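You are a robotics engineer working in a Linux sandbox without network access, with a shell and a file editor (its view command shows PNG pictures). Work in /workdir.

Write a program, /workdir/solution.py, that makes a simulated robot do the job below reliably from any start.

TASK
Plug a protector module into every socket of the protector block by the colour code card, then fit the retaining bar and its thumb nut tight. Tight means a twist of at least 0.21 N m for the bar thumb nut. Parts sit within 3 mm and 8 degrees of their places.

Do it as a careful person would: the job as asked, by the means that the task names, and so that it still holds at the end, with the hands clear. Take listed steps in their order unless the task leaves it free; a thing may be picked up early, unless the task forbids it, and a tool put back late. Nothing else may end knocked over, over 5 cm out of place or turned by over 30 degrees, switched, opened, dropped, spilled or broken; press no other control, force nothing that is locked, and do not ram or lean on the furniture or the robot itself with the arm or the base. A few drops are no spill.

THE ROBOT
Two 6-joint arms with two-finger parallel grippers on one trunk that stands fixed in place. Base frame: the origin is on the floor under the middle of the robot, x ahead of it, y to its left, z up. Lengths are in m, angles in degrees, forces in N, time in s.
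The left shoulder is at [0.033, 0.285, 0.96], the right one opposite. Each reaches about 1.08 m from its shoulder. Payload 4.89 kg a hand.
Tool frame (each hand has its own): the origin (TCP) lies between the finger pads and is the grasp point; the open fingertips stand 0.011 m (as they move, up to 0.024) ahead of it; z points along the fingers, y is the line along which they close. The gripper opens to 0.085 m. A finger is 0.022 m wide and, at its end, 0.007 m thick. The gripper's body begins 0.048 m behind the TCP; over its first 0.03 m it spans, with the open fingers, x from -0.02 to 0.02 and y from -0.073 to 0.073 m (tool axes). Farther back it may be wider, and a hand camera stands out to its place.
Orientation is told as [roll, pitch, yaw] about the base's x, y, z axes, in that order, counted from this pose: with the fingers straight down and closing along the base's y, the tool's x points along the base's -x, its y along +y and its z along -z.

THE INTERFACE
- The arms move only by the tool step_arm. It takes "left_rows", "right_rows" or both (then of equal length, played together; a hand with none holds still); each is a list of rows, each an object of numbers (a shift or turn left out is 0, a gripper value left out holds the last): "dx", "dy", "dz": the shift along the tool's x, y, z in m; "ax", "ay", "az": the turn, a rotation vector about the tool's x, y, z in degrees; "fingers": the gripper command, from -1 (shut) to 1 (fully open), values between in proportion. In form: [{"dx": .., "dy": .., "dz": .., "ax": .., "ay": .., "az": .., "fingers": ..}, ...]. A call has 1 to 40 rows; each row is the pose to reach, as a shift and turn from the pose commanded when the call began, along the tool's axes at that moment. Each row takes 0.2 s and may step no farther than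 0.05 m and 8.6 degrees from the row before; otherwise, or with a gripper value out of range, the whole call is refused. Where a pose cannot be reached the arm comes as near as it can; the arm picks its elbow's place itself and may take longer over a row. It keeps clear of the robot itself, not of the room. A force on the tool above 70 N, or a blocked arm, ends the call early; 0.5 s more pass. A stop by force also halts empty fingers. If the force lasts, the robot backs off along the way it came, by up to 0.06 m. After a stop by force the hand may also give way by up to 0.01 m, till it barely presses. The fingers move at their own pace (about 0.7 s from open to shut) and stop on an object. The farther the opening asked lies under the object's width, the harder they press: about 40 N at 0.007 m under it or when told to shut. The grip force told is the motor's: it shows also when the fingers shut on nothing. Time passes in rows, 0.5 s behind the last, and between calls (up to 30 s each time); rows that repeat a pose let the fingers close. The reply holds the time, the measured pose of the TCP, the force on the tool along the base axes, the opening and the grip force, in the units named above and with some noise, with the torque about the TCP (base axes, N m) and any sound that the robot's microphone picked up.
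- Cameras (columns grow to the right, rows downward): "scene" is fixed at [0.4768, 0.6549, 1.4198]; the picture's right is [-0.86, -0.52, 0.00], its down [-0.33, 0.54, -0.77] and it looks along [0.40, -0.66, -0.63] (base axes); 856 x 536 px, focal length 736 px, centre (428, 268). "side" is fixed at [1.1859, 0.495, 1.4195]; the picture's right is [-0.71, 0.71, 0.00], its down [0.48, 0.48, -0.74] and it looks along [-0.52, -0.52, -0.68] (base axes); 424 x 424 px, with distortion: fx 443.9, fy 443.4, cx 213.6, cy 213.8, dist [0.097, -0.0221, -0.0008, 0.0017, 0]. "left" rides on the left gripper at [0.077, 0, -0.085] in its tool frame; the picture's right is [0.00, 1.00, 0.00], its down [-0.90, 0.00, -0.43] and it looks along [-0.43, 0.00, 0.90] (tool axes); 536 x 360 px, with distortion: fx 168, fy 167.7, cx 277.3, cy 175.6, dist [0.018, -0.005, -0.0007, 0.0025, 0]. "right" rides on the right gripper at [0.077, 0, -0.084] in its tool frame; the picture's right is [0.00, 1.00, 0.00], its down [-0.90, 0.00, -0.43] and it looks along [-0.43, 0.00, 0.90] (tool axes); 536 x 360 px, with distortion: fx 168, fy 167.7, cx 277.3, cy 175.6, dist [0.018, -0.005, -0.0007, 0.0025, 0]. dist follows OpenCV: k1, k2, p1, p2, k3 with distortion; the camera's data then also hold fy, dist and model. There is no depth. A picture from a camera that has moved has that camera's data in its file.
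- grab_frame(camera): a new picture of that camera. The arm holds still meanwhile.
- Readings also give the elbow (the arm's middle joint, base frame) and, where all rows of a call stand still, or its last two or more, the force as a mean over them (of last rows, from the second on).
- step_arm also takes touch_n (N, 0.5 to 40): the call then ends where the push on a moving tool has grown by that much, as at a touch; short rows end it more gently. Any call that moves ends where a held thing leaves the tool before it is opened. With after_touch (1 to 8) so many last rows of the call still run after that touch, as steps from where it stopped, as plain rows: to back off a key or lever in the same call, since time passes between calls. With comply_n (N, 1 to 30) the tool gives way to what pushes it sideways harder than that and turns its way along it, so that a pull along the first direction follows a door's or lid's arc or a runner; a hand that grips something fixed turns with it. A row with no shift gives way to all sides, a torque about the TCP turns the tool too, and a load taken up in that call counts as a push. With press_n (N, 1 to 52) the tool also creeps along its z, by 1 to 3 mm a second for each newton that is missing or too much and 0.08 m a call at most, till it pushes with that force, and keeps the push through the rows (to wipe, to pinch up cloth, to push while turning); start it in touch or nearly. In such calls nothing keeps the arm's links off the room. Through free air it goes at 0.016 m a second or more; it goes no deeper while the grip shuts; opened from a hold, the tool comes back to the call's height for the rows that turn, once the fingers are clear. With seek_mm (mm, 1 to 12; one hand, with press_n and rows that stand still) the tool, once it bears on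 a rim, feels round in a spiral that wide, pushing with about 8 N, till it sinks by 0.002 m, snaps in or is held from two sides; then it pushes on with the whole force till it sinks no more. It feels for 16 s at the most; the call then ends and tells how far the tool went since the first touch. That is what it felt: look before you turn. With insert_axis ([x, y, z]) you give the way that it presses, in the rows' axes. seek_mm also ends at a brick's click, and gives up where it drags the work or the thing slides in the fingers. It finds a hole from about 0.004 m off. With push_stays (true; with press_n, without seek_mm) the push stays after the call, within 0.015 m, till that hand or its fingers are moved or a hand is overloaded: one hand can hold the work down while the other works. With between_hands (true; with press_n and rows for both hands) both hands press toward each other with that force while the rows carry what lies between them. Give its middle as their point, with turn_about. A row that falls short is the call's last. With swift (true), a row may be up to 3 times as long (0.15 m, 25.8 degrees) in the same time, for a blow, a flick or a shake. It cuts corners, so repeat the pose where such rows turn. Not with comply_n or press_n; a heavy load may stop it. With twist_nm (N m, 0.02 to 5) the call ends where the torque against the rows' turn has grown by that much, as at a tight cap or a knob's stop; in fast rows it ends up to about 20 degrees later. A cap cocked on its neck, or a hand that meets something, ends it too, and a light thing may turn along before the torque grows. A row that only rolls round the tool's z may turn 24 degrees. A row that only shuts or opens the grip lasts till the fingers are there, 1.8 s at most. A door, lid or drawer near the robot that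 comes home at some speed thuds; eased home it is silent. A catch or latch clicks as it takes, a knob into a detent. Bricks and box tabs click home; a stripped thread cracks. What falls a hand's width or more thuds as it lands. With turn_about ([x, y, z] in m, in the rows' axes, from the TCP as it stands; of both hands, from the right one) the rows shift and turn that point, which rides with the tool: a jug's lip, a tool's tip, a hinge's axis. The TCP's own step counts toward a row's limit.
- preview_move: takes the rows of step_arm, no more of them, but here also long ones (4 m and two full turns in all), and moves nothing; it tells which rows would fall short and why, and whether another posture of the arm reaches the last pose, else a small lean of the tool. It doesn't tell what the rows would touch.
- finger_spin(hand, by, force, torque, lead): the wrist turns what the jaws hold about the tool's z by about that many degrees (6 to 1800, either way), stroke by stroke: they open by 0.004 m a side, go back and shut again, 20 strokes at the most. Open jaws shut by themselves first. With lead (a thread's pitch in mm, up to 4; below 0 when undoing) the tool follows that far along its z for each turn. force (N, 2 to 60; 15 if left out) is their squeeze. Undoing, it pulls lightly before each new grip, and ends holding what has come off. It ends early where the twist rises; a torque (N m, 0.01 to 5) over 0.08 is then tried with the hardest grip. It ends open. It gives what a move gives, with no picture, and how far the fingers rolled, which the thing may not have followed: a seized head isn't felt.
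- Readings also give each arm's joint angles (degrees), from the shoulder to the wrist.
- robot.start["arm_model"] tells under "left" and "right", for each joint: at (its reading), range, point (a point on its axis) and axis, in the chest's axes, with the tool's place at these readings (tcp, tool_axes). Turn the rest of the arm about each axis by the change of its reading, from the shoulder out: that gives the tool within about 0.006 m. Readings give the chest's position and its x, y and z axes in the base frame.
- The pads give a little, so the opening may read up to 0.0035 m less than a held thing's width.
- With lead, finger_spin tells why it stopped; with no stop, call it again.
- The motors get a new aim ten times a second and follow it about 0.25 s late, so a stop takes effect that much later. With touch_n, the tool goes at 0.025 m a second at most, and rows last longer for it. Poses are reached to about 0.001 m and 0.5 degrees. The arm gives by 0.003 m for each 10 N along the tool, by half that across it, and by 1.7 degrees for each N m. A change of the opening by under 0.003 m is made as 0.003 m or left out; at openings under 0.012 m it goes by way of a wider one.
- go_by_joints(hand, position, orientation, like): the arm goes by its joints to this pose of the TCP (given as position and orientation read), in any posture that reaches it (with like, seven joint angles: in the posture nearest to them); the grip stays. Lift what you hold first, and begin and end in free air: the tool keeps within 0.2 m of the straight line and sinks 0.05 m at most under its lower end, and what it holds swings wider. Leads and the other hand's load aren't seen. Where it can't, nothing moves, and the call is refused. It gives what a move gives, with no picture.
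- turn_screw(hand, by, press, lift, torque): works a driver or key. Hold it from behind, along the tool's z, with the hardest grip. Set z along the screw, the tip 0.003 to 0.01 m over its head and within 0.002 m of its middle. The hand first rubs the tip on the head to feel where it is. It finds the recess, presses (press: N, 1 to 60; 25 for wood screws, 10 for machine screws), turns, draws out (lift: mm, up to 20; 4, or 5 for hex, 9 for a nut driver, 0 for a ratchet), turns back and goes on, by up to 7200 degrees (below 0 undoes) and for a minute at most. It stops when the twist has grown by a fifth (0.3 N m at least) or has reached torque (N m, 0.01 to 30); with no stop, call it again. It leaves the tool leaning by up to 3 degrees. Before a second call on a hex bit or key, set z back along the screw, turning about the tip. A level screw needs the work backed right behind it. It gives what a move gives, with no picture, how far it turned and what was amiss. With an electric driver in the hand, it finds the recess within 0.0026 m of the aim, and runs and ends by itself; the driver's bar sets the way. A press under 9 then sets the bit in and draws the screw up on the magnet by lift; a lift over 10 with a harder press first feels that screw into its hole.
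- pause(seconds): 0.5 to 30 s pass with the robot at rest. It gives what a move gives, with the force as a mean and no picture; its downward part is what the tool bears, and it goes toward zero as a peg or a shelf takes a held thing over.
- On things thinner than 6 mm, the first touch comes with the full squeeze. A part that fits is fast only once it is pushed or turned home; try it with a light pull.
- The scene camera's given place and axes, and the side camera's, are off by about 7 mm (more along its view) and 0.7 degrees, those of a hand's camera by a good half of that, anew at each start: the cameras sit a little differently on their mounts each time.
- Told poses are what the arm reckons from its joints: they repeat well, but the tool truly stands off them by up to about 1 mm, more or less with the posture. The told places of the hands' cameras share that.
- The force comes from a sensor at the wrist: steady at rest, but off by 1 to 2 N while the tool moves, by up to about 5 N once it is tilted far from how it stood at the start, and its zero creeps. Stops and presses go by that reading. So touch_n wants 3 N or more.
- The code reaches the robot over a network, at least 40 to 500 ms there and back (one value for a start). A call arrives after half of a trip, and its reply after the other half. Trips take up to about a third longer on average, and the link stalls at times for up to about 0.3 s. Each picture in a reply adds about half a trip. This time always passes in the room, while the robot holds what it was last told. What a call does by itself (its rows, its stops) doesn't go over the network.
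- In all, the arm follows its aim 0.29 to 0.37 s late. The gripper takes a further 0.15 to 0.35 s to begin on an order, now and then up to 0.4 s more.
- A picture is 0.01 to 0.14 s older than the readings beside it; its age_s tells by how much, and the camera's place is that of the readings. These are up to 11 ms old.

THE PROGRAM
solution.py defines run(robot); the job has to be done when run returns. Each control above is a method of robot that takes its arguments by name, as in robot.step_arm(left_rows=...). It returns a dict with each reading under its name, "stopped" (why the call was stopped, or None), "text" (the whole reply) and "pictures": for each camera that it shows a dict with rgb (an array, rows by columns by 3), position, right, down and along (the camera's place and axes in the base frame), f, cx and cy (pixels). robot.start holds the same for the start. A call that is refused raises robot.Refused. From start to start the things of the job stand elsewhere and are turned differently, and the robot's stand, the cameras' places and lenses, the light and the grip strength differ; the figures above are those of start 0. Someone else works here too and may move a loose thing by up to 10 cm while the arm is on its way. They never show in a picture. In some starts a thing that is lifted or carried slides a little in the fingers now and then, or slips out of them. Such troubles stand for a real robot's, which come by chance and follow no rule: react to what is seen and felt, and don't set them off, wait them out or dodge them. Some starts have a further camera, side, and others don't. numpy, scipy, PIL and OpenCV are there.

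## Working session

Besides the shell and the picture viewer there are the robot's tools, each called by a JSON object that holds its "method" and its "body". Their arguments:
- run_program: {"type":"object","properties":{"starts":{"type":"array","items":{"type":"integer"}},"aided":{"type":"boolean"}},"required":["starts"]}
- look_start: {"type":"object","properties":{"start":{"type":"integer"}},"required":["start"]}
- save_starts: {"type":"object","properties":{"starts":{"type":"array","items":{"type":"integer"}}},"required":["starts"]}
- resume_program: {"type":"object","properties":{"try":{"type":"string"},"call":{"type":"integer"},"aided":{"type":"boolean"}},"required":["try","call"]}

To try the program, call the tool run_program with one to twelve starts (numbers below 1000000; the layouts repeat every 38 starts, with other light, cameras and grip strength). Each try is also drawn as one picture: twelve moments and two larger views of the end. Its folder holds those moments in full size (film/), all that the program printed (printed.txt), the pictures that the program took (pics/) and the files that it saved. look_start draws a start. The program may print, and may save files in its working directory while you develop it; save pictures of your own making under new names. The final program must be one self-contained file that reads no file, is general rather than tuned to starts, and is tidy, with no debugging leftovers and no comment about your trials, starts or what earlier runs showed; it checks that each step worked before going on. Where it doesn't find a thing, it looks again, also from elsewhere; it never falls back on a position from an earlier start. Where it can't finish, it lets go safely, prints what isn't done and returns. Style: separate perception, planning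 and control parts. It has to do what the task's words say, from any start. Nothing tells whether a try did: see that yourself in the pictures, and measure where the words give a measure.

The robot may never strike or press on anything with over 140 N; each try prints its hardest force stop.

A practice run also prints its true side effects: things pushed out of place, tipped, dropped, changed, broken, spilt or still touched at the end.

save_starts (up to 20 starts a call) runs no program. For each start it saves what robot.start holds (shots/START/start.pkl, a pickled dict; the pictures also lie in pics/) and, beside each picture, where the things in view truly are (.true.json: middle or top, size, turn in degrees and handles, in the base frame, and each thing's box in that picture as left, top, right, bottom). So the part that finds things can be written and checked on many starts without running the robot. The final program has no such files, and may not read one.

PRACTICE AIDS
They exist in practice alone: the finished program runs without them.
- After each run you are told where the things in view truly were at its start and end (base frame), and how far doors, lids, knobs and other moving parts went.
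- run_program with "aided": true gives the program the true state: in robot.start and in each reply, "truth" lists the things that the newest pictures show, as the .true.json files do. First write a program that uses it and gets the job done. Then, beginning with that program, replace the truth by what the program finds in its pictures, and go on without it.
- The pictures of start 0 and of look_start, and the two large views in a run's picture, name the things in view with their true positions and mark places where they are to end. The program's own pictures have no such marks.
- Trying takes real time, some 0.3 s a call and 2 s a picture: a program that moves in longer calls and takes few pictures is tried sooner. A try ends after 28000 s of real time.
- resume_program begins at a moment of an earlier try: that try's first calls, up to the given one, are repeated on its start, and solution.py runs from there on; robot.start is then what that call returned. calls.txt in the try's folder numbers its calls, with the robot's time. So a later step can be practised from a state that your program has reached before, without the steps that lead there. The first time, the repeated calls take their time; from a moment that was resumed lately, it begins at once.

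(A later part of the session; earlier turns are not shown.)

```bash
cd /workdir; cat src/25_things.py src/40_kinematics.py src/42_planner.py
```

```text
# ---- The things of the job ----

class Thing:
    """Something on the bench. It may sit on a support, and then moves with that."""

    name, solid = "thing", Boxes()
    colour, coloured = None, Boxes()  # the colour by which it stands out, and the part that has it
    symmetries = np.array([np.eye(4), turn("z", 180)])
    sure = 0.6  # the score of a fit from which on the thing counts as seen

    def __init__(self, pose):
        self.pose, self.support = pose, None
        self.fast = False  # whether it has snapped into its seat

    @property
    def place(self):
        return self.pose[:3, 3]

    def shape(self):
        return self.solid.at(self.pose)

    def offset(self, pose):
        """How far the thing is from a pose, at its worst corner and by its nearest like pose."""
        corners = self.solid.at(pose).corners()
        return min(norm(self.solid.at(like).corners() - corners, axis=2).max()
                   for like in self.pose @ self.symmetries)

    def edges(self, pose, eye):
        """The edges that the thing shows at a pose to an eye."""
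        return silhouette(self.solid, pose, eye, "any")

    def sightings(self, world, pictures, around):
        """Pairs of a fit and a support for this thing, about a pose on the bench."""
        return []

    def shoves(self, length):
        """Ways to push the thing that far: the point pushed, the direction and the pose after."""
        middle = self.shape().corners().mean((0, 1))
        for bearing in range(0, 360, 15):
            way = turn("z", bearing)[:3, 0]
            yield middle, way, raised(self.pose, length, way)

    def astray(self):
        """Whether the thing is farther from where it was found than it may be left."""
        return False


class Block(Thing):
    name, solid = "protector block", BLOCK
    marks = np.concatenate([
        rectangle(*np.divide(BLOCK_FACE, MM), "any", 4),
        placed(rectangle(3.2, 7, "black"),
               *(socket @ shift(x * MM) for socket in SOCKETS for x in (-4.5, 4.5)))])

    def edges(self, pose, eye):
        return placed(self.marks, pose)

    def sightings(self, world, pictures, around):
        top = raised(around, BLOCK_HEIGHT) @ turn("z", yaw_of(self.pose))
        found = find_flat(pictures, block_pattern, top, 0.55, range(-60, 61, 3), 2 * MM, 6)
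        yield world.best_fit(self, pictures, [pose for _, pose in found]), None

    def read(self, pictures):
        """The service printed at each socket; None unless all are clear."""
        words = [read_service(pictures, self.pose @ shift(*np.array(label_places(socket)[1]) * MM),
                              29.6, BLOCK_POSTS.at(self.pose)) for socket in SOCKETS]
        return words if all(words) else None


class Card(Thing):
    name, solid, sure = "colour code card", CARD, 0.52
    marks = np.concatenate([
        rectangle(*np.divide(CARD_SIZE, MM), "any", 8),
        placed(rectangle(27, 22, "black", 4), *(shift(x * MM, y * MM) for x, y in SWATCHES))])

    def edges(self, pose, eye):
        return placed(self.marks, pose @ CARD_FACE)

    def sightings(self, world, pictures, around):
        """The card is taken to face the robot more or less."""
        facing = np.degrees(np.arctan2(around[1, 3], around[0, 3])) - 90
        planes = [around @ turn("z", facing + yaw) @ shift(y=depth) @ CARD_FACE
                  for yaw in range(-48, 49, 8) for depth in np.arange(0.02, 0.26, 0.02)]
        for picture in pictures:
            _, face = max((find_flat([picture], card_pattern, plane, (0.8, 0.15), [0], 3 * MM)[0]
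                           for plane in planes), key=lambda found: found[0])
            middle = picture.on_level(picture.project(face[:3, 3]), world.bench + CARD_FACE[2, 3])
            pose = level(*middle[:2], world.bench, yaw_of(face))
            yield world.fit(self, pictures, level_slack(pose, 12 * MM, 8), pose), None

    def read(self, pictures):
        """The colour printed beside each service; None unless all are clear."""
        face = self.pose @ CARD_FACE
        code = {read_service(pictures, face @ shift((x + 51.5) * MM, y * MM), 65):
                colour_at(pictures, apply(face, np.array([[x, y, 0]]) * MM)) for x, y in SWATCHES}
        return code if set(code) == set(SERVICES) and set(code.values()) == set(COLOURS) else None


class Holder(Thing):
    name, solid = "module holder", HOLDER
    marks = np.concatenate([
        rectangle(170, 124, "any", 8),
        placed(rectangle(22, 18, "any", 3), *(shift(*pocket[:2, 3]) for pocket in POCKETS))])

    def edges(self, pose, eye):
        return placed(self.marks, pose)

    def sightings(self, world, pictures, around):
        top = raised(around, HOLDER_HEIGHT) @ turn("z", yaw_of(self.pose))
        found = find_flat(pictures, holder_pattern, top, 0.85, range(-88, 92, 4), 2 * MM, 8,
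                          world.shapes(world.group(self)))
        yield world.best_fit(self, pictures, [pose for _, pose in found]), None


class Bar(Thing):
    name, solid, colour = "retaining bar", BAR, "hole"
    marks = np.concatenate([
        rectangle(250, 28, "any", 6), placed(circle(8, "black"), *POSTS),
        placed(edge((125, -13, 0), (125, 13, 0), (1, 0, 0), "any"), *Thing.symmetries)])

    def edges(self, pose, eye):
        return placed(self.marks, pose @ BAR_TOP)

    def sightings(self, world, pictures, around):
        """The bar is taken to lie level wherever that fits about as well as any other way."""
        free = self.by_holes(world, pictures, around)
        flat = world.best_fit(self, pictures, [
            level(*free.pose[:2, 3], world.bench + height, yaw_of(free.pose))
            for height in (0, REST_HEIGHT, HOLDER_HEIGHT)
            if abs(free.pose[2, 3] - world.bench - height) < 3.5 * MM])
        yield flat if flat.score > free.score - 0.08 else free, None

    def by_holes(self, world, pictures, around):
        """The best fit for a bar that lies anyhow, from any two of its holes."""
        holes, poses = world.volume(self, pictures, around[:3, 3], 0.44, 2.5 * MM).spots(1.5), []
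        for first, second in itertools.permutations(holes, 2):
            way = unit(second - first)
            poses += [shift(*first) @ frame(np.cross(UP, way), UP - way[2] * way) @ shift(ahead)
                      @ turn("x", roll) @ inv(BAR_TOP)
                      for ahead in (0, POST_PITCH) for roll in range(-75, 76, 25)
                      if abs(norm(second - first) - POST_PITCH - ahead) < 4 * MM]
        return max((world.free_fit(self, pictures, pose) for pose in poses),
                   default=Fit(0.0, self.pose))

    def shoves(self, length):
        """Pushed at one end, the bar swings about the far saddle of its rest."""
        for flip, side in itertools.product(self.symmetries, (1, -1)):
            saddle, lever = self.pose @ flip @ shift(-77 * MM), 185 * MM
            swing = saddle @ turn("z", side * np.degrees(length / lever)) @ inv(saddle)
            yield apply(saddle, lever * X), side * saddle[:3, 1], swing @ self.pose


class Rest(Thing):
    name, solid = "bar's rest", REST

    def __init__(self, pose):
        super().__init__(pose)
        self.home = pose

    def edges(self, pose, eye):
        return np.zeros((0, 4, 3))

    def astray(self):
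        return distance(self.pose, self.home) > 35 * MM or angle(self.pose, self.home) > 20


class Nut(Thing):
    name, solid, colour, coloured, sure = "thumb nut", NUT, "brass", NUT, 0.45
    symmetries = np.array([turn("z", yaw) for yaw in range(0, 360, 15)])

    def edges(self, pose, eye):
        return np.concatenate([silhouette(NUT, pose, eye, "brass"),
                               placed(circle(5, "black"), pose, pose @ NUT_TOP)])

    def sightings(self, world, pictures, around):
        for ground, span, support in world.grounds(around):
            poses = [shift(*spot[:2], ground[2, 3]) @ lie
                     for spot in dark_spots(pictures, raised(ground, 22 * MM), span, world.shapes())
                     if any(colour_at([p], spot + Boxes.SIGNS * 4 * MM) == "brass"
                            for p in pictures)
                     for lie in (ON_FOOT, ON_HEAD)]
            yield world.best_fit(self, pictures, poses, 10 * MM, 0), support


class Module(Thing):
    solid, coloured = MODULE, MODULE_CASE
    core = np.array([(x, 0, z) for x in (-5, 0, 5) for z in (11, 17, 24, 31)]) * MM

    def __init__(self, pose, colour):
        super().__init__(pose)
        self.colour, self.name = colour, f"{colour} module"

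    def edges(self, pose, eye):
        return np.concatenate([silhouette(MODULE_CASE, pose, eye, self.colour),
                               silhouette(MODULE_PINS, pose, eye, "brass", MODULE)])

    def sightings(self, world, pictures, around):
        holder, others = world.one(Holder), union(module.shape() for module in world.all(Module))
        for pose in holder.pose @ POCKETS if holder else ():
            if (MODULE.at(pose).gap(others) > 0
                    and colour_at(pictures, apply(pose, self.core), others) == self.colour):
                yield world.fit(self, pictures, level_slack(pose, MM, 0), pose), holder
        known = world.shapes()
        for ground, span, support in world.grounds(around):
            spots = dark_spots(pictures, raised(ground, 12 * MM), span, known)
            for spot in sorted(spots, key=lambda spot: norm(spot - self.place)):
                if colour_at(pictures, spot + Boxes.SIGNS * 2 * MM, known) == self.colour:
                    yield self.lying(world, pictures, spot, ground[2, 3]), support

    def lying(self, world, pictures, spot, height):
        """The best fit for a module that lies about a spot, on ground of that height."""
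        known = world.shapes()
        nearest = sorted((p for p in pictures if p.shows(spot[None], known)[0]),
                         key=lambda p: norm(p.eye - spot))

        def best(fits):
            return max((found for found in fits if MODULE.at(found.pose).gap(known) > -3.5 * MM),
                       default=Fit(0.0, self.pose))

        rough = best(world.fit(self, nearest[:3], slack(13 * MM, 16, shift(*spot)),
                               level(*spot[:2], height, yaw) @ ON_FACE)
                     for yaw in range(0, 360, 30))
        if rough.score < 0.25:
            return rough
        foot = rough.pose @ inv(ON_FACE)
        return best(world.fit(self, nearest[:5], slack(8 * MM, 12, foot), foot @ flip @ lie)
                    for flip in self.symmetries for lie in (ON_FACE, ON_EDGE))


class World:
    """What is known of the bench: its height, the things on it, and the thing in a hand."""

    def __init__(self):
        self.bench = BENCH_HEIGHT
        self.things = []
        self.missing = []  # things to be looked for, each about its last pose
        self.absent = []  # things that were looked for in vain
        self.hold = None  # the step by which a hand holds a thing
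        self.seen = np.zeros((0, 3))  # points of the bench where things of the job have been

    def all(self, kind):
        return [thing for thing in self.things if isinstance(thing, kind)]

    def one(self, kind):
        return next(iter(self.all(kind)), None)

    def group(self, thing):
        """A thing and all that rides on it."""
        return [thing] + [other for other in self.things if other.support is thing]

    def move(self, thing, pose):
        change = pose @ inv(thing.pose)
        for member in self.group(thing):
            member.pose = change @ member.pose

    def put(self, thing, pose, support=None):
        self.forget(thing)
        self.move(thing, pose)
        thing.support = support
        self.things.append(thing)
        self.seen = np.r_[self.seen, thing.shape().corners().reshape(-1, 3)]

    def forget(self, thing):
        self.things = [other for other in self.things if other is not thing]
        self.missing = [other for other in self.missing if other is not thing]
        self.absent = [other for other in self.absent if other is not thing]

    def lose(self, thing):
        self.forget(thing)
        self.missing.append(thing)
        thing.fast = False

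    def lift(self, hold):
        self.hold, hold.thing.fast = hold, False
        self.forget(hold.thing)
        for member in self.group(hold.thing):
            member.support = None

    def inset(self, point):
        """How far a point lies inside the part of the bench where things have been."""
        outline = cv2.convexHull(self.seen[:, :2].astype(np.float32))
        return cv2.pointPolygonTest(outline, tuple(map(float, point[:2])), True)

    def shapes(self, ignore=()):
        return union(thing.shape() for thing in self.things if thing not in ignore)

    def obstacles(self, floor, ignore=()):
        """The known things, a floor that high on the bench, and the clutter beyond the work."""
        solid = box(6000, 6000, (-100, floor / MM))
        if len(self.seen):
            right, (far, left, _) = self.seen[:, 1].min() / MM - 130, self.seen.max(0) / MM + 100
            tall = (0, TALL_CLUTTER / MM)
            solid += (box((far, 3000), 6000, tall) + box(6000, (left, 3000), tall)
                      + box(6000, (-3000, right), tall))
        return self.shapes(ignore) + solid.at(shift(z=self.bench))

    def grounds(self, around):
        """The level squares where a small thing may lie: middle, span and whose top it is."""
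        return [(around, 0.5, None)] + [(thing.pose, 0.24, thing)
                                        for thing in self.all((Holder, Block))]

    def fit(self, thing, pictures, freedom, pose=None, **options):
        """Fits a thing, together with what rides on it, from its own or another pose."""
        group = self.group(thing)
        seats = [(member, inv(thing.pose) @ member.pose) for member in group]
        body = union(member.solid.at(seat) for member, seat in seats).grown(-0.4 * MM)

        def outline(at, picture):
            rows = np.concatenate([member.edges(at @ seat, picture.eye) for member, seat in seats])
            return rows[body.at(at).hit(picture.eye, rows[:, 0] - picture.eye) > 0.995]

        return fit(pictures, outline, thing.pose if pose is None else pose, freedom,
                   self.shapes(group), **options)

    def best_fit(self, thing, pictures, poses, reach=4 * MM, degrees=3):
        return max((self.fit(thing, pictures, level_slack(pose, reach, degrees), pose)
                    for pose in poses), default=Fit(0.0, thing.pose))

    def free_fit(self, thing, pictures, pose):
        """Fits a thing with freedom in all directions; sinking into others counts against it."""
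        corners = thing.solid.corners()
        reaches = [3 * MM] * 3 + [0.2] + [min(0.2, 0.012 / np.ptp(corners[..., 0]))] * 2
        for order in ((0, 1, 2, 3, 4, 5), (2, 4, 5, 0, 1, 3)):
            middle = pose @ shift(*corners.mean((0, 1)))
            found = self.fit(thing, pictures, [(middle, np.diag(reaches)[k]) for k in order], pose)
            pose = found.pose
        others = self.obstacles(0, [thing.support, *self.group(thing)])
        found.score += 25 * min(0, thing.solid.at(pose).gap(others) + MM)
        return found

    def volume(self, thing, pictures, point, span, step):
        """Where the pictures show the colour of a missing thing, about a point."""
        alike = union(other.shape() for other in self.things if other.colour == thing.colour)
        return Volume(pictures, thing.colour, shift(*point[:2], self.bench), span, step,
                      self.shapes(), alike)

    def make_out(self, thing, pictures, spot, count=12):
        """The best fit for a missing thing about a spot, in any attitude."""
        volume = self.volume(thing, pictures, spot, 0.12, 2 * MM)
        spot = min(volume.spots(), key=lambda other: norm(other - spot), default=spot)
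        best = max(self.free_fit(thing, pictures, pose)
                   for pose in volume.poses(thing.coloured, spot, count))
        return max(best, self.free_fit(thing, pictures, best.pose))

    def under(self, pose):
        """The thing that would support something at a pose; None for the bench."""
        return next((base for base in self.all((Block, Holder))
                     if base.shape().hit(pose[:3, 3], -UP) < np.inf), None)

    def recognise(self, pictures, point):
        """Puts in place each missing thing that the pictures show about a point."""
        unseen = set()
        for thing in list(self.missing):
            if thing.name not in unseen:
                sightings = thing.sightings(self, pictures, shift(*point[:2], self.bench))
                if not any(self.accept(thing, *sighting) for sighting in sightings):
                    unseen.add(thing.name)

    def accept(self, thing, found, support):
        """Puts a missing thing at a fitted pose if that is convincing; tells whether it is."""
        whole = len(thing.edges(found.pose, found.pose[:3, 3] + (0.05, 0.05, 0.2)))
        others = self.shapes([support, *self.group(thing)])
        convincing = (found.score > thing.sure and found.count > 1.2 * whole
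                      and thing.solid.at(found.pose).gap(others) > -6 * MM)
        if convincing:
            self.put(thing, found.pose, support)
        return convincing


# ======================================================================================
# Planning
# ======================================================================================

class Kinematics:
    """One arm in its elbow-up posture, from the robot's arm model."""

    RESERVE = np.array([4, 4, 10, 4, 4, 4])  # degrees kept from each joint's ends

    def __init__(self, model, chest):
        used = [0, 1, 3, 4, 5, 6]
        self.zero = np.array(model["at"])[used]
        self.limits = np.array(model["range"])[used]
        self.limits[4] = 15, 165
        points = (np.array(model["point"]) + chest)[used]
        axes = np.array(model["axis"])[used]
        self.mirror = np.array([1, np.sign(axes[0, 2]), 1])
        self.base = points[0]
        self.upper, self.fore = (norm(np.cross(points[k + 1] - points[k], axes[1])) for k in (1, 2))
        self.aside = abs((points[4] - self.base) @ axes[1])
        self.ahead = abs((points[5] - points[4]) @ axes[4])
        self.length = abs((np.array(model["tcp"]) + chest - points[4]) @ axes[5])

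    def joints(self, poses, slack=False):
        """The joint angles for tool poses; not a number where the arm cannot reach."""
        poses = np.asarray(poses)
        x, z = poses[..., :3, 0] * self.mirror, poses[..., :3, 2] * self.mirror
        wrist = (poses[..., :3, 3] - self.base) * self.mirror - self.length * z
        with np.errstate(invalid="ignore", divide="ignore"):
            pan = (np.arctan2(wrist[..., 1], wrist[..., 0])
                   - np.arcsin(self.aside / norm(wrist[..., :2], axis=-1)))
            outward = np.stack([np.cos(pan), np.sin(pan), 0 * pan], -1)
            across = np.stack([-np.sin(pan), np.cos(pan), 0 * pan], -1)
            link = np.cross(z, across)
            link /= norm(link, axis=-1, keepdims=True)
            end = wrist - self.ahead * link
            far, high = (end * outward).sum(-1), end[..., 2]
            elbow = np.arccos((far ** 2 + high ** 2 - self.upper ** 2 - self.fore ** 2)
                              / (2 * self.upper * self.fore))
            lift = np.arctan2(far, high) - np.arctan2(self.fore * np.sin(elbow),
                                                      self.upper + self.fore * np.cos(elbow))
            pitch = lift + elbow + np.arctan2(link[..., 2], (link * outward).sum(-1))
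            swing = np.arccos((z * across).sum(-1))
            roll = np.arctan2((x * np.cross(link, z)).sum(-1), -(x * link).sum(-1))
        angles = np.degrees(np.stack([pan, lift, elbow, pitch, swing, roll], -1))
        room = np.minimum(angles - self.limits[:, 0], self.limits[:, 1] - angles)
        fits = (room >= (0 if slack else self.RESERVE)).all(-1)
        return np.where(fits[..., None], angles, np.nan)

    def pose(self, joints):
        pan, lift, elbow, pitch, swing, roll = joints
        pose = (turn("z", pan) @ turn("y", lift) @ shift(z=self.upper) @ turn("y", elbow)
                @ shift(0, self.aside, self.fore) @ turn("y", -pitch) @ shift(self.ahead)
                @ turn("x", 90 - swing) @ DOWN @ turn("z", roll) @ shift(z=self.length))
        mirror = np.diag([*self.mirror, 1])
        return shift(*self.base) @ mirror @ pose @ mirror

    def strain(self, poses):
        """A cost that grows toward a straight elbow and a wound wrist; infinite out of reach."""
        joints = self.joints(poses)
        cost = (np.maximum(32 - joints[..., 2], 0) ** 2 / 12
                + np.maximum(np.abs(joints[..., 5]) - 110, 0) / 6)
        return np.where(np.isnan(cost), np.inf, cost)


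def leaning(toward, degrees):
    """A turn that tips the vertical toward a compass direction."""
    return turn("z", toward) @ turn("y", degrees) @ turn("z", -toward)


class Planner:
    """Finds reachable, collision-free views and paths in the world as it is known."""

    def __init__(self, start, world, mounts):
        chest = np.array(start["chest position"])
        self.arms = {hand: Kinematics(start["arm_model"][hand], chest) for hand in HANDS}
        self.world, self.mounts = world, mounts
        leans = [np.eye(4)] + [leaning(toward, degrees) for toward in range(0, 360, 30)
                               for degrees in (12, 24, 36, 46)]
        self.attitudes = np.array([lean @ turn("z", yaw) @ DOWN
                                   for lean in leans for yaw in range(-180, 180, 15)])

    def rest(self, hand):
        """A pose in front of the hand's own shoulder, out of the other arm's way."""
        arm = self.arms[hand]
        return shift(*arm.base + arm.mirror * (0.42, -0.03, 0.03)) @ DOWN

    def view(self, hand, joints, solid, target, reach=0.2, side=UP, yaw=None):
        """The cost and tool pose of the best view of a point from about that far and side."""
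        mount = self.mounts[hand]
        sights = np.array([(turn("y", -down) @ turn("x", aside))[:3, 2]
                           for down in (8, -4, 22) for aside in (0, -22, 22)])
        off_centre = np.degrees(np.arccos(np.clip(sights @ sights[0], -1, 1)))
        poses = np.repeat(self.attitudes[:, None], len(sights), 1)
        looks = np.einsum("aij,sj->asi", self.attitudes[:, :3, :3], sights)
        poses[..., :3, 3] = target - reach * looks - poses[..., :3, :3] @ mount[:3, 3]
        cost = (np.degrees(np.arccos(np.clip(-looks @ unit(side), -1, 1)))
                + 0.6 * off_centre + 0.3 * self.arms[hand].strain(poses)
                + 0.04 * np.nan_to_num(np.abs(self.arms[hand].joints(poses) - joints).max(-1)))
        if yaw is not None:
            facing = np.degrees(np.arctan2(-poses[..., 1, 0], -poses[..., 0, 0]))
            cost += 0.4 * np.abs((facing - yaw + 180) % 360 - 180)
        cost, poses = cost.ravel(), poses.reshape(-1, 4, 4)
        obstacles = self.world.obstacles(LOW_CLUTTER)
        for k in np.argsort(cost)[:np.isfinite(cost).sum()]:
            pose = self.clear_of(poses[k], solid, TALL_CLUTTER)
            if np.isfinite(self.arms[hand].strain(pose)) and solid.at(pose).gap(obstacles) > 8 * MM:
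                return cost[k], pose
        return np.inf, None

    def clear_of(self, pose, solid, floor, least=0.0):
        """The pose raised, by some height at least, till a solid passes over clutter."""
        return raised(pose, max(least, self.world.bench + floor + 0.01 - solid.at(pose).bottom()))

    def hover(self, tool, solid):
        """Where a hand waits straight over a pose."""
        return self.clear_of(tool, solid, LOW_CLUTTER, 0.05)

    def peek(self, hand, tool, solid):
        """A pose as high as the hover, from which the fingers do not hide their goal."""
        hover = self.hover(tool, solid)
        backed = tool @ shift(z=distance(tool, hover) / tool[2, 2])
        return backed if tool[2, 0] > 0.1 and np.isfinite(self.arms[hand].strain(backed)) else hover

    def path(self, hand, start, goal, solid, others):
        """The lowest clear way between two poses: up, across and down."""
        floor = TALL_CLUTTER if self.world.missing else LOW_CLUTTER
        obstacles = self.world.obstacles(floor) + others
        start = self.over(hand, start, self.clear_of(start, solid, floor - 3 * MM)[2, 3])
        needed = min(8 * MM, *(solid.at(end).gap(obstacles) - 2 * MM for end in (start, goal)))
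        top = max(start[2, 3], goal[2, 3])
        for height in (0, *top + np.array([0, 0.015, 0.03, 0.05, 0.075, 0.1, 0.14])):
            corners = [start, self.over(hand, start, height), self.over(hand, goal, height), goal]
            legs = [self.sweep(hand, *leg) for leg in itertools.pairwise(corners)]
            way = sum(legs, [start])
            if all(legs) and all(solid.at(pose).gap(obstacles, 0.01) >= needed for pose in way):
                return way
        raise Trouble(f"the {hand} hand has no clear way")

    def over(self, hand, pose, height):
        """The pose lifted to a height, drawn in toward the shoulder if the reach asks for it."""
        if height <= pose[2, 3]:
            return pose
        arm, pose = self.arms[hand], raised(pose, height - pose[2, 3])
        for _ in range(12):
            if np.isfinite(arm.strain(pose)):
                break
            pose = raised(pose, 8 * MM, unit((arm.base - pose[:3, 3]) * (1, 1, 0)))
        return pose

    def sweep(self, hand, start, goal):
        """Close-set poses along the straight line in the joints; none if out of reach."""
        arm = self.arms[hand]
        if distance(start, goal) < 0.02 and angle(start, goal) < 3:
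            return [goal]
        first, last = arm.joints([start, goal], slack=True)
        if np.isnan(first + last).any():
            return []
        count = int(max(distance(start, goal) / 0.01, np.abs(last - first).max() / 4)) + 1
        return [arm.pose(first + (last - first) * k / count) for k in range(1, count)] + [goal]
```

```bash
cd /workdir; cat src/44_grasps.py src/46_shove.py src/60_control.py
```

```text
# ---- Ways to hold the things, and places to put them ----

@dataclass(eq=False)
class Grasp:
    style: str
    tool: np.ndarray  # the tool's pose in the thing's frame
    up: np.ndarray  # the thing's axis from which the fingers come
    width: float
    cost: float
    exact: bool  # whether the thing sits squarely on the pads
    squeeze: float = 12 * MM  # how far under the width the fingers are sent
    lands: bool = False  # whether the fingertips are set down on the thing before they shut


def pinches(style, point, closings, up, width, room, tilts, offsets=(0,), rolls=(0,), cost=0,
            exact=True, **options):
    """Grasps about a point of a thing, with that much room for the tips beyond it (in mm).

    A tilt turns the hand about the closing line, camera upward, and a roll leans it along that
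    line. An offset moves the hand across the closing line.
    """
    grasps = []
    for closing, tilt, offset, roll in itertools.product(closings, tilts, offsets, rolls):
        tool = (shift(*np.multiply(point, MM)) @ frame(closing, -up) @ shift(offset * MM)
                @ turn("x", roll) @ turn("y", tilt))
        along, across, ahead = np.abs(up @ tool[:3, :3])
        depth = (room - 11 * along - (width / 2 + 10) * across) / ahead
        grasps.append(Grasp(style, tool @ shift(z=depth * MM - fingertip(width * MM)), up,
                            width * MM, cost + tilt ** 2 / 40 + roll ** 2 / 3 + offset ** 2 / 10,
                            exact and not roll, **options))
    return grasps


def biting(solid, grasps):
    """Those grasps whose pads both meet enough of a solid; the less they do, the dearer."""
    pad = np.array([(x, 0, -z) for x in np.arange(-10.5, 11) for z in np.arange(0.5, 20)]) * MM
    kept = []
    for grasp in grasps:
        pads = (grasp.tool @ shift(0, side * (grasp.width / 2 - 2 * MM), fingertip(grasp.width))
                for side in (1, -1))
        area = min(solid.contains(apply(pose, pad)).sum() for pose in pads)
        if area >= 10:
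            kept.append(replace(grasp, cost=grasp.cost + 400 / area))
    return kept


LEANS, SPREAD = range(-30, 31, 10), range(-10, 11, 5)
LIGHTLY = dict(exact=False, squeeze=4.5 * MM)
GRASPS = {
    Module: biting(
        MODULE,
        pinches("handle", (0, 0, 30), [Y], UP, 7, 10, [0], lands=True)
        + pinches("handle", (0, 0, 30), [Y], UP, 7, 10, range(10, 51, 10), [5], lands=True)
        + pinches("handle", (0, 0, 30), [Y], UP, 7, 10, (-10, -20, -30), [-5], cost=8, lands=True)
        + pinches("edges", (0, 0, 6), [X, -X], Y, 20, 6, LEANS, (0, -5, 5))
        + pinches("edges", (0, 0, 10), [X, -X], Y, 20, 6.5, LEANS, (0, -7, 7, -13, 13),
                  (0, -7, 7, -14, 14), exact=False)
        + pinches("faces", (0, 0, 6), [Y, -Y], X, 16, 8, LEANS, (0, -5, 5), (0, -14, 14))
        + pinches("tab", (0, 0, 34), [X, -X], Y, 19, 3, LEANS, SPREAD, cost=15, exact=False)
        + pinches("tab", (0, 0, 34), [X, -X], Y, 19, 6.5, LEANS, SPREAD, (0, -7, 7, -14, 14),
                  cost=15, exact=False)
        + pinches("tab", (0, 0, 34), [Y, -Y], X, 7, 8, LEANS, cost=15, exact=False)
        + pinches("shoulder", (0, 6, 10), [UP, -UP], Y, 20, 2.5, LEANS, SPREAD, (0, -4, 4),
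                  cost=15, lands=True, **LIGHTLY)
        + pinches("ends", (0, 0, 14.5), [UP, -UP], Y, 47, 6.5, LEANS, SPREAD, (0, -5, 5), **LIGHTLY)
        + pinches("ends", (0, 0, 14.5), [UP, -UP], X, 47, 8, LEANS, (0, -7, 7), **LIGHTLY)),
    Bar: (
        pinches("end", (111, 0, 3), [Y], UP, 28, 11, range(-24, 49, 12))
        + pinches("end", (111, 0, 3), [Y], UP, 28, 2, (0, 8), cost=20)
        + pinches("end", (111, 0, 3), [Y], UP, 28, 12, range(-15, 46, 15), rolls=(-8, -4, 4, 8),
                  cost=120)
        + pinches("middle", (0, 0, 3), [Y], UP, 28, 2.3, [0], range(-75, 76, 25), cost=30)),
    Nut: (
        pinches("head", (0, 0, 19.5), [Y], UP, 27.5, 10, range(-30, 41, 10))
        + pinches("head", (0, 0, 19.5), [Y], UP, 27.5, 4, [0], cost=10)
        + pinches("hub", (0, 0, 1), [X, -X], Y, 14, 8, LEANS[1:-1], (0, -4, 4))
        + pinches("rim", (0, 0, 22), [X, -X], Y, 27.5, 7, LEANS[1:-1], (0, -5, 5), (0, -10, 10))
        + pinches("foot", (0, 0, 4), [Y], -UP, 14, 5, LEANS[1:-1])),
}
HAND_OVERS = {"edges": "handle", "faces": "handle", "hub": "head", "foot": "rim"}
SPINNING_GRASP, = pinches("head", (0, 0, 19.5), [Y], UP, 27.5, 6, [0])


@dataclass(eq=False)
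class Seat:
    support: type
    offset: np.ndarray  # the pose of what sits there, in the support's frame
    depth: float = 0.0  # how far a thing is guided on its way in; zero for open ground
    snaps: bool = False  # whether it takes a firm push
    cost: float = 0.0

    def pose(self, world):
        return world.one(self.support).pose @ self.offset

    def holds(self, thing, world):
        return thing.offset(self.pose(world)) < 2.5 * MM and thing.fast == self.snaps


SOCKET_SEATS = [Seat(Block, socket, 9 * MM, snaps=True) for socket in SOCKETS]
BAR_SEAT = Seat(Block, shift(z=21 * MM), 17 * MM)
NUT_SEAT = Seat(Block, shift(z=33 * MM), 3 * MM)  # at the start of the thread
NUT_HOME = Seat(Block, shift(z=27 * MM))  # down on the bar
THREAD_PITCH = 1 * MM

# Where a thing can be put down to be taken again, by the other hand or with another grasp.
SHELF = [level(x * MM, y * MM, 0, yaw) for x in (-42, 0, 42) for y in (-21, 21) for yaw in (-90, 90)]
RELAYS = {
    Module: ([Seat(Holder, pocket, 6 * MM) for pocket in POCKETS]
             + [Seat(Holder, spot @ lie) for spot in SHELF for lie in (ON_FACE, ON_EDGE)]
             + [Seat(Holder, spot @ ON_PINS, cost=60) for spot in SHELF]),
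    Bar: [Seat(Holder, shift(y=y * MM)) for y in (-40, 0, 40)],
    Nut: [Seat(Holder, spot @ lie) for spot in SHELF for lie in (ON_FOOT, ON_RIM)],
}


@dataclass(frozen=True)
class Step:
    """A hand takes hold of a thing or, if a seat is given, puts it there."""
    thing: Thing
    hand: str
    grasp: Grasp
    seat: Seat = None

    @property
    def kind(self):
        return self.thing, self.hand, self.grasp.style, self.seat


@dataclass(order=True)
class Access:
    """How a step is done: with which of the thing's like poses, and how far the fingers open."""
    cost: float
    pose: np.ndarray = field(compare=False, default=None)
    opening: float = 0.0
    giver: np.ndarray = field(compare=False, default=None)  # the other tool, in a hand-over


class Router:
    """Finds the steps that bring a thing to a seat: straight, from hand to hand or by a relay."""

    HAND_OVER, RELAY, FAILURE, CROWDING = 30, 45, 25, 150  # on the scale of the grasps' costs

    def __init__(self, planner):
        self.planner, self.world = planner, planner.world
        self.failures = Counter()

    def next_step(self, goals):
        route = self.route(goals)
        note("route", route)
        return route[0] if route else None

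    def set_aside(self, thing):
        """The next step in putting a thing down on the holder."""
        return self.next_step({seat: [thing] for seat in RELAYS[type(thing)]})

    def make_room(self, things):
        """The first step in taking the nut from beside some things, if it lies there."""
        nut = self.world.one(Nut)
        if nut and nut not in things and nut.support is None:
            if nut.shape().gap(union(thing.shape() for thing in things), 0.06) < 0.06:
                return self.set_aside(nut)
        return None

    def awkwardness(self, step):
        return step.grasp.cost + self.effort(step)

    def route(self, goals):
        """The cheapest steps that fill one of the goals, a dict from seats to fitting things."""
        queue, order, done = [], itertools.count(), set()

        def offer(cost, steps, checked=False):
            heapq.heappush(queue, (cost, next(order), steps, checked))

        if self.world.hold:
            offer(0, [self.world.hold], checked=True)
        else:
            for thing in dict.fromkeys(itertools.chain(*goals.values())):
                for hand, grasp in itertools.product(HANDS, GRASPS[type(thing)]):
                    offer(grasp.cost, [Step(thing, hand, grasp)])
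        while queue:
            cost, _, steps, checked = heapq.heappop(queue)
            last = steps[-1]
            state = (last.thing.name, last.seat or (last.hand, last.grasp))
            if state in done or np.isinf(cost):
                continue
            if not checked:
                offer(cost + self.effort(*steps[:-3:-1]), steps, checked=True)
            elif last.seat in goals:
                return steps[1:] if self.world.hold else steps
            else:
                done.add(state)
                for extra, step in self.sequels(last, goals):
                    offer(cost + extra, steps + [step])
        return None

    def sequels(self, last, goals):
        """The steps that may follow one, each with the least that it costs."""
        thing, grasp = last.thing, last.grasp
        if last.seat:
            for hand, other in itertools.product(HANDS, GRASPS[type(thing)]):
                yield other.cost, Step(thing, hand, other)
            return
        for seat in [seat for seat in goals if thing in goals[seat]] + RELAYS[type(thing)]:
            if self.world.one(seat.support) and (grasp.exact or not seat.depth):
                extra = self.crowding(seat, thing) if seat in goals else self.RELAY + seat.cost
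                yield extra, Step(thing, last.hand, grasp, seat)
        for other in GRASPS[type(thing)]:
            if grasp.exact and other.style == HAND_OVERS.get(grasp.style):
                yield self.HAND_OVER + other.cost, Step(thing, OTHER[last.hand], other)

    def crowding(self, seat, thing):
        """Seats beside a loose module are filled last, so as not to hem that in."""
        return self.CROWDING * any(
            other is not thing and not other.fast
            and distance(other.pose, seat.pose(self.world)) < 0.075
            for other in self.world.all(Module))

    def effort(self, step, before=None):
        """What a step costs after another, over its least; infinite if it cannot be done."""
        if step.seat:
            access = self.access(step, step.seat.pose(self.world))
        elif before is None:
            access = self.access(step, step.thing.pose)
        elif before.seat:
            access = self.access(step, before.seat.pose(self.world))
        else:
            access = self.meeting(before, step)
        failures = self.failures[step.kind]
        return access.cost + self.FAILURE * failures if failures < 4 else np.inf

    def access(self, step, pose, joints=None):
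        """The best way for the fingers to come to, or leave, the step's thing at a pose."""
        thing, grasp, arm = step.thing, step.grasp, self.planner.arms[step.hand]
        poses, best = pose @ thing.symmetries, Access(np.inf)
        poses = poses[poses[:, 2, :3] @ grasp.up > 0.55]
        if not len(poses):
            return best
        tools = poses @ grasp.tool
        laden = finger_solid(grasp.width) + thing.solid.at(inv(grasp.tool))
        rise = distance(tools[0], self.planner.hover(tools[0], laden))
        costs = arm.strain([tools, raised(tools, rise)]).max(0) + 5 * norm(pose[:3, 3] - arm.base)
        if joints is not None:
            costs += 0.03 * np.nan_to_num(np.abs(arm.joints(tools) - joints).max(-1))
        if np.isinf(costs).all():
            return best
        if step.seat:
            around = self.world.shapes([thing, self.world.one(step.seat.support)])
            if thing.solid.at(pose).gap(around) < (-MM if step.seat.depth else 2.5 * MM):
                return best
        neighbours, obstacles = self.world.shapes([thing]), self.world.obstacles(0, [thing])
        for k in np.argsort(costs):
            for play in (5 * MM, 3 * MM, 1.5 * MM):
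                opening = grasp.width + 2 * play
                if (costs[k] + self.risk(play) < best.cost
                        and hand_solid(opening).at(tools[k]).gap(obstacles, 2 * MM) > 0.4 * MM):
                    room = finger_solid(opening).at(raised(tools[k], 3 * MM)).gap(neighbours, play)
                    best = min(best, Access(costs[k] + self.risk(room), poses[k], opening))
        return best

    @staticmethod
    def risk(room):
        return 80 * max(0, 1 - room / (4.5 * MM)) ** 2

    def meeting(self, giver, taker):
        """Where two hands meet, low over the work, to pass a thing from one grasp to another."""
        held = giver.grasp.tool
        x, y, _ = np.mean([thing.place for thing in self.world.all((Block, Holder))], 0)
        choices = np.array(list(itertools.product(
            (0, 0.02, 0.06, 0.1), (0, 0.01, 0.02, 0.03), (0, -20, 20), (0, 20, 40))))
        side = turn("z", 180 * (giver.hand == "left")) @ DOWN
        spots = np.array([level(x + 0.02 - back, y, self.world.bench + 0.09 + up, yaw)
                          @ turn("y", -pitch) @ side for back, up, yaw, pitch in choices])
        opening, best = taker.grasp.width + 14 * MM, Access(np.inf)
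        for flip in taker.thing.symmetries:
            taken = flip @ taker.grasp.tool
            solids = hand_solid(giver.grasp.width).at(held), hand_solid(opening).at(taken)
            room = Boxes.gap(*solids, 5 * MM)
            if room < MM:
                continue
            poses = spots @ inv(frame(held[:3, 2] - taken[:3, 2], held[:3, 2] + taken[:3, 2]))
            costs = (self.planner.arms[giver.hand].strain(poses @ held)
                     + self.planner.arms[taker.hand].strain(poses @ taken)
                     + np.abs(choices) @ (100, 200, 0.1, 0.1) + self.risk(room) / 2)
            for k in np.argsort(costs):
                if costs[k] < best.cost and union(solids).at(poses[k]).gap(
                        self.world.obstacles(LOW_CLUTTER), 0.012) > 0.01:
                    best = Access(costs[k], poses[k] @ flip, opening, poses[k] @ held)
        return best


@dataclass
class Shove:
    thing: Thing
    hand: str
    start: np.ndarray  # the tool's poses
    end: np.ndarray
    pose: np.ndarray  # where the thing is expected afterward


class Shover:
    """Plans a short push, with shut fingers, for a thing that is hemmed in or lies too far off."""

    COST, HOPELESS, MOST_TRIES = 70, 2000, 5

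    def __init__(self, router):
        self.router, self.planner, self.world = router, router.planner, router.world
        self.tries = Counter()

    def plan(self, things, step=None):
        """The push that best eases taking one of the things; None unless well worth it.

        The step is how one of them can be taken as they are.
        """
        best, things = None, [thing for thing in things if self.tries[thing] < self.MOST_TRIES]
        least = self.router.awkwardness(step) - self.COST if step else np.inf
        for thing, length in itertools.product(things, np.arange(20, 71, 10) * MM):
            for point, way, pose in list(thing.shoves(length)):
                cost = 400 * length
                if (cost < least and self.free(thing, pose)
                        and (stroke := self.stroke(thing, point, way, length))):
                    cost += self.ease(thing, pose, least - cost)
                    if cost < least:
                        best, least = Shove(thing, *stroke, pose), cost
        return best

    @contextlib.contextmanager
    def supposing(self, thing, pose):
        actual = thing.pose
        self.world.move(thing, pose)
        yield
        self.world.move(thing, actual)

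    def free(self, thing, pose):
        """Whether a thing can slide to a pose, and may be left there."""
        group = self.world.group(thing)
        for share, room in ((0.5, -MM), (1, 4 * MM)):
            with self.supposing(thing, between(thing.pose, pose, share)):
                if self.world.inset(thing.place) < 0.01 or any(
                        member.astray() or member.shape().gap(self.world.shapes(group)) < room
                        for member in group):
                    return False
        return True

    def ease(self, thing, pose, limit):
        """The cost of taking a thing at a pose. Where there is no way, the nearer the better."""
        least = self.HOPELESS * min(norm(pose[:3, 3] - arm.base)
                                    for arm in self.planner.arms.values())
        with self.supposing(thing, pose):
            for hand, grasp in itertools.product(HANDS, GRASPS[type(thing)]):
                if grasp.cost < min(least, limit, self.COST):
                    least = min(least, self.router.awkwardness(Step(thing, hand, grasp)))
        return least

    def stroke(self, thing, point, way, length):
        """The hand, and its first and last pose, that best push a thing at a point; or None."""
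        body, others = thing.shape(), self.world.obstacles(0, self.world.group(thing))
        ground = body.bottom() if thing.support else self.world.bench
        shut, least, best = hand_solid(0), np.inf, None
        for along, across, yaw in itertools.product(range(-32, 33, 8), range(-20, 21, 10),
                                                    range(0, 360, 90)):
            tool = (shift(*point) @ frame(np.cross(UP, way), UP) @ turn("y", along)
                    @ turn("x", across) @ turn("z", yaw) @ DOWN @ shift(z=-fingertip(0)))
            tool = raised(tool, ground + 3 * MM - finger_solid(0).at(tool).bottom())
            while (gap := shut.at(tool).gap(body)) < 5 * MM:
                tool = raised(tool, gap - 6 * MM, way)
            poses = [raised(tool, share * (length + gap), way) for share in np.linspace(0, 1, 5)]
            for hand, arm in self.planner.arms.items():
                cost = (arm.strain([*poses, self.planner.hover(tool, shut)]).max()
                        + abs(along) / 2 + abs(across))
                if cost < least and all(shut.at(pose).gap(others, 3 * MM) > MM for pose in poses):
                    least, best = cost, (hand, poses[0], poses[-1])
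        return best


# ======================================================================================
# Control
# ======================================================================================

class Rig:
    """The robot's calls in terms of poses. Every move counts from the measured pose."""

    ROW_TIME, MOST_ROWS = 0.2, 40

    def __init__(self, robot):
        self.robot, self.reading = robot, robot.start
        self.sounds = ""
        self.told_mounts = {
            hand: inv(self.pose(hand)) @ Picture(robot.start["pictures"][hand]).told
            for hand in HANDS}
        self.mounts = dict(self.told_mounts)

    def call(self, control, **arguments):
        try:
            self.reading = getattr(self.robot, control)(**arguments)
        except self.robot.Refused as refusal:
            raise Trouble(f"the robot refused a move ({refusal})") from refusal
        self.sounds += f" {self.reading.get('heard', '')}"
        return self.reading["stopped"]

    def pose(self, hand):
        roll, pitch, yaw = self.reading[f"{hand}_orientation"]
        return (level(*self.reading[f"{hand}_position"], yaw)
                @ turn("y", pitch) @ turn("x", roll) @ DOWN)

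    def joints(self, hand):
        return np.delete(self.reading[f"{hand}_joint angles"], 2)

    def opening(self, hand):
        return float(np.clip(self.reading[f"{hand}_grip_width"], 0, FULLY_OPEN))

    def frame(self, camera):
        return self.robot.grab_frame(camera=camera)["pictures"][camera]

    def picture(self, camera):
        if camera not in HANDS:
            return Picture(self.frame(camera))
        return Picture(self.frame(camera), camera, self.pose(camera), self.opening(camera),
                       self.mounts)

    def play(self, hand, poses, opening=None, **options):
        """Sends one row for each pose; tells why the arm stopped early, if it did."""
        origin = self.pose(hand)
        for first in range(0, len(poses), self.MOST_ROWS):
            batch, rows = poses[first:first + self.MOST_ROWS], []
            for pose in batch:
                step = motion_of(inv(origin) @ pose)
                values = map(float, np.r_[step[:3], np.degrees(step[3:])])
                rows.append(dict(zip(("dx", "dy", "dz", "ax", "ay", "az"), values)))
                if opening is not None:
                    rows[-1]["fingers"] = float(np.clip(2 * opening / FULLY_OPEN - 1, -1, 1))
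            stopped = self.call("step_arm", **{f"{hand}_rows": rows}, **options)
            if stopped:
                return stopped
            origin = batch[-1]
        return None

    def follow(self, hand, path, speed=0.2, opening=None, **options):
        """Moves through the poses of a path, starting and ending softly."""
        path = [self.pose(hand), *path]
        marks = np.cumsum([0] + [max(distance(a, b) / (speed * self.ROW_TIME), angle(a, b) / 8.2,
                                     1e-6) for a, b in zip(path, path[1:])])
        steps = np.r_[0.5, np.ones(max(0, int(np.ceil(marks[-1] - 1.25)))), 0.55, 0.2, 0]
        poses = []
        for mark in np.cumsum(steps) / steps.sum() * marks[-1]:
            k = min(np.searchsorted(marks, mark), len(path) - 1)
            poses.append(between(path[k - 1], path[k],
                                 (mark - marks[k - 1]) / (marks[k] - marks[k - 1])))
        return self.play(hand, poses, opening, **options)

    def feel(self, hand, goal, force=4, speed=0.024, then=()):
        """Moves straight to a pose; tells whether it touched something on the way."""
        start = self.pose(hand)
        count = int(max(distance(start, goal) / (speed * self.ROW_TIME), angle(start, goal) / 4)) + 1
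        poses = [between(start, goal, (k + 1) / count) for k in range(count)]
        return bool(self.play(hand, [*poses, *then], touch_n=force))

    def aimed(self, hand, tool, point):
        """A pose that meets a point as the given one does, but with the hand turned as it is.

        The arm ignores very small turns, so the last stretch to a goal is a pure shift.
        """
        pose = self.pose(hand)
        return shift(*point - apply(pose @ inv(tool), point)) @ pose

    def grip(self, hand, opening):
        self.play(hand, [self.pose(hand)], opening)
        return self.opening(hand)
```

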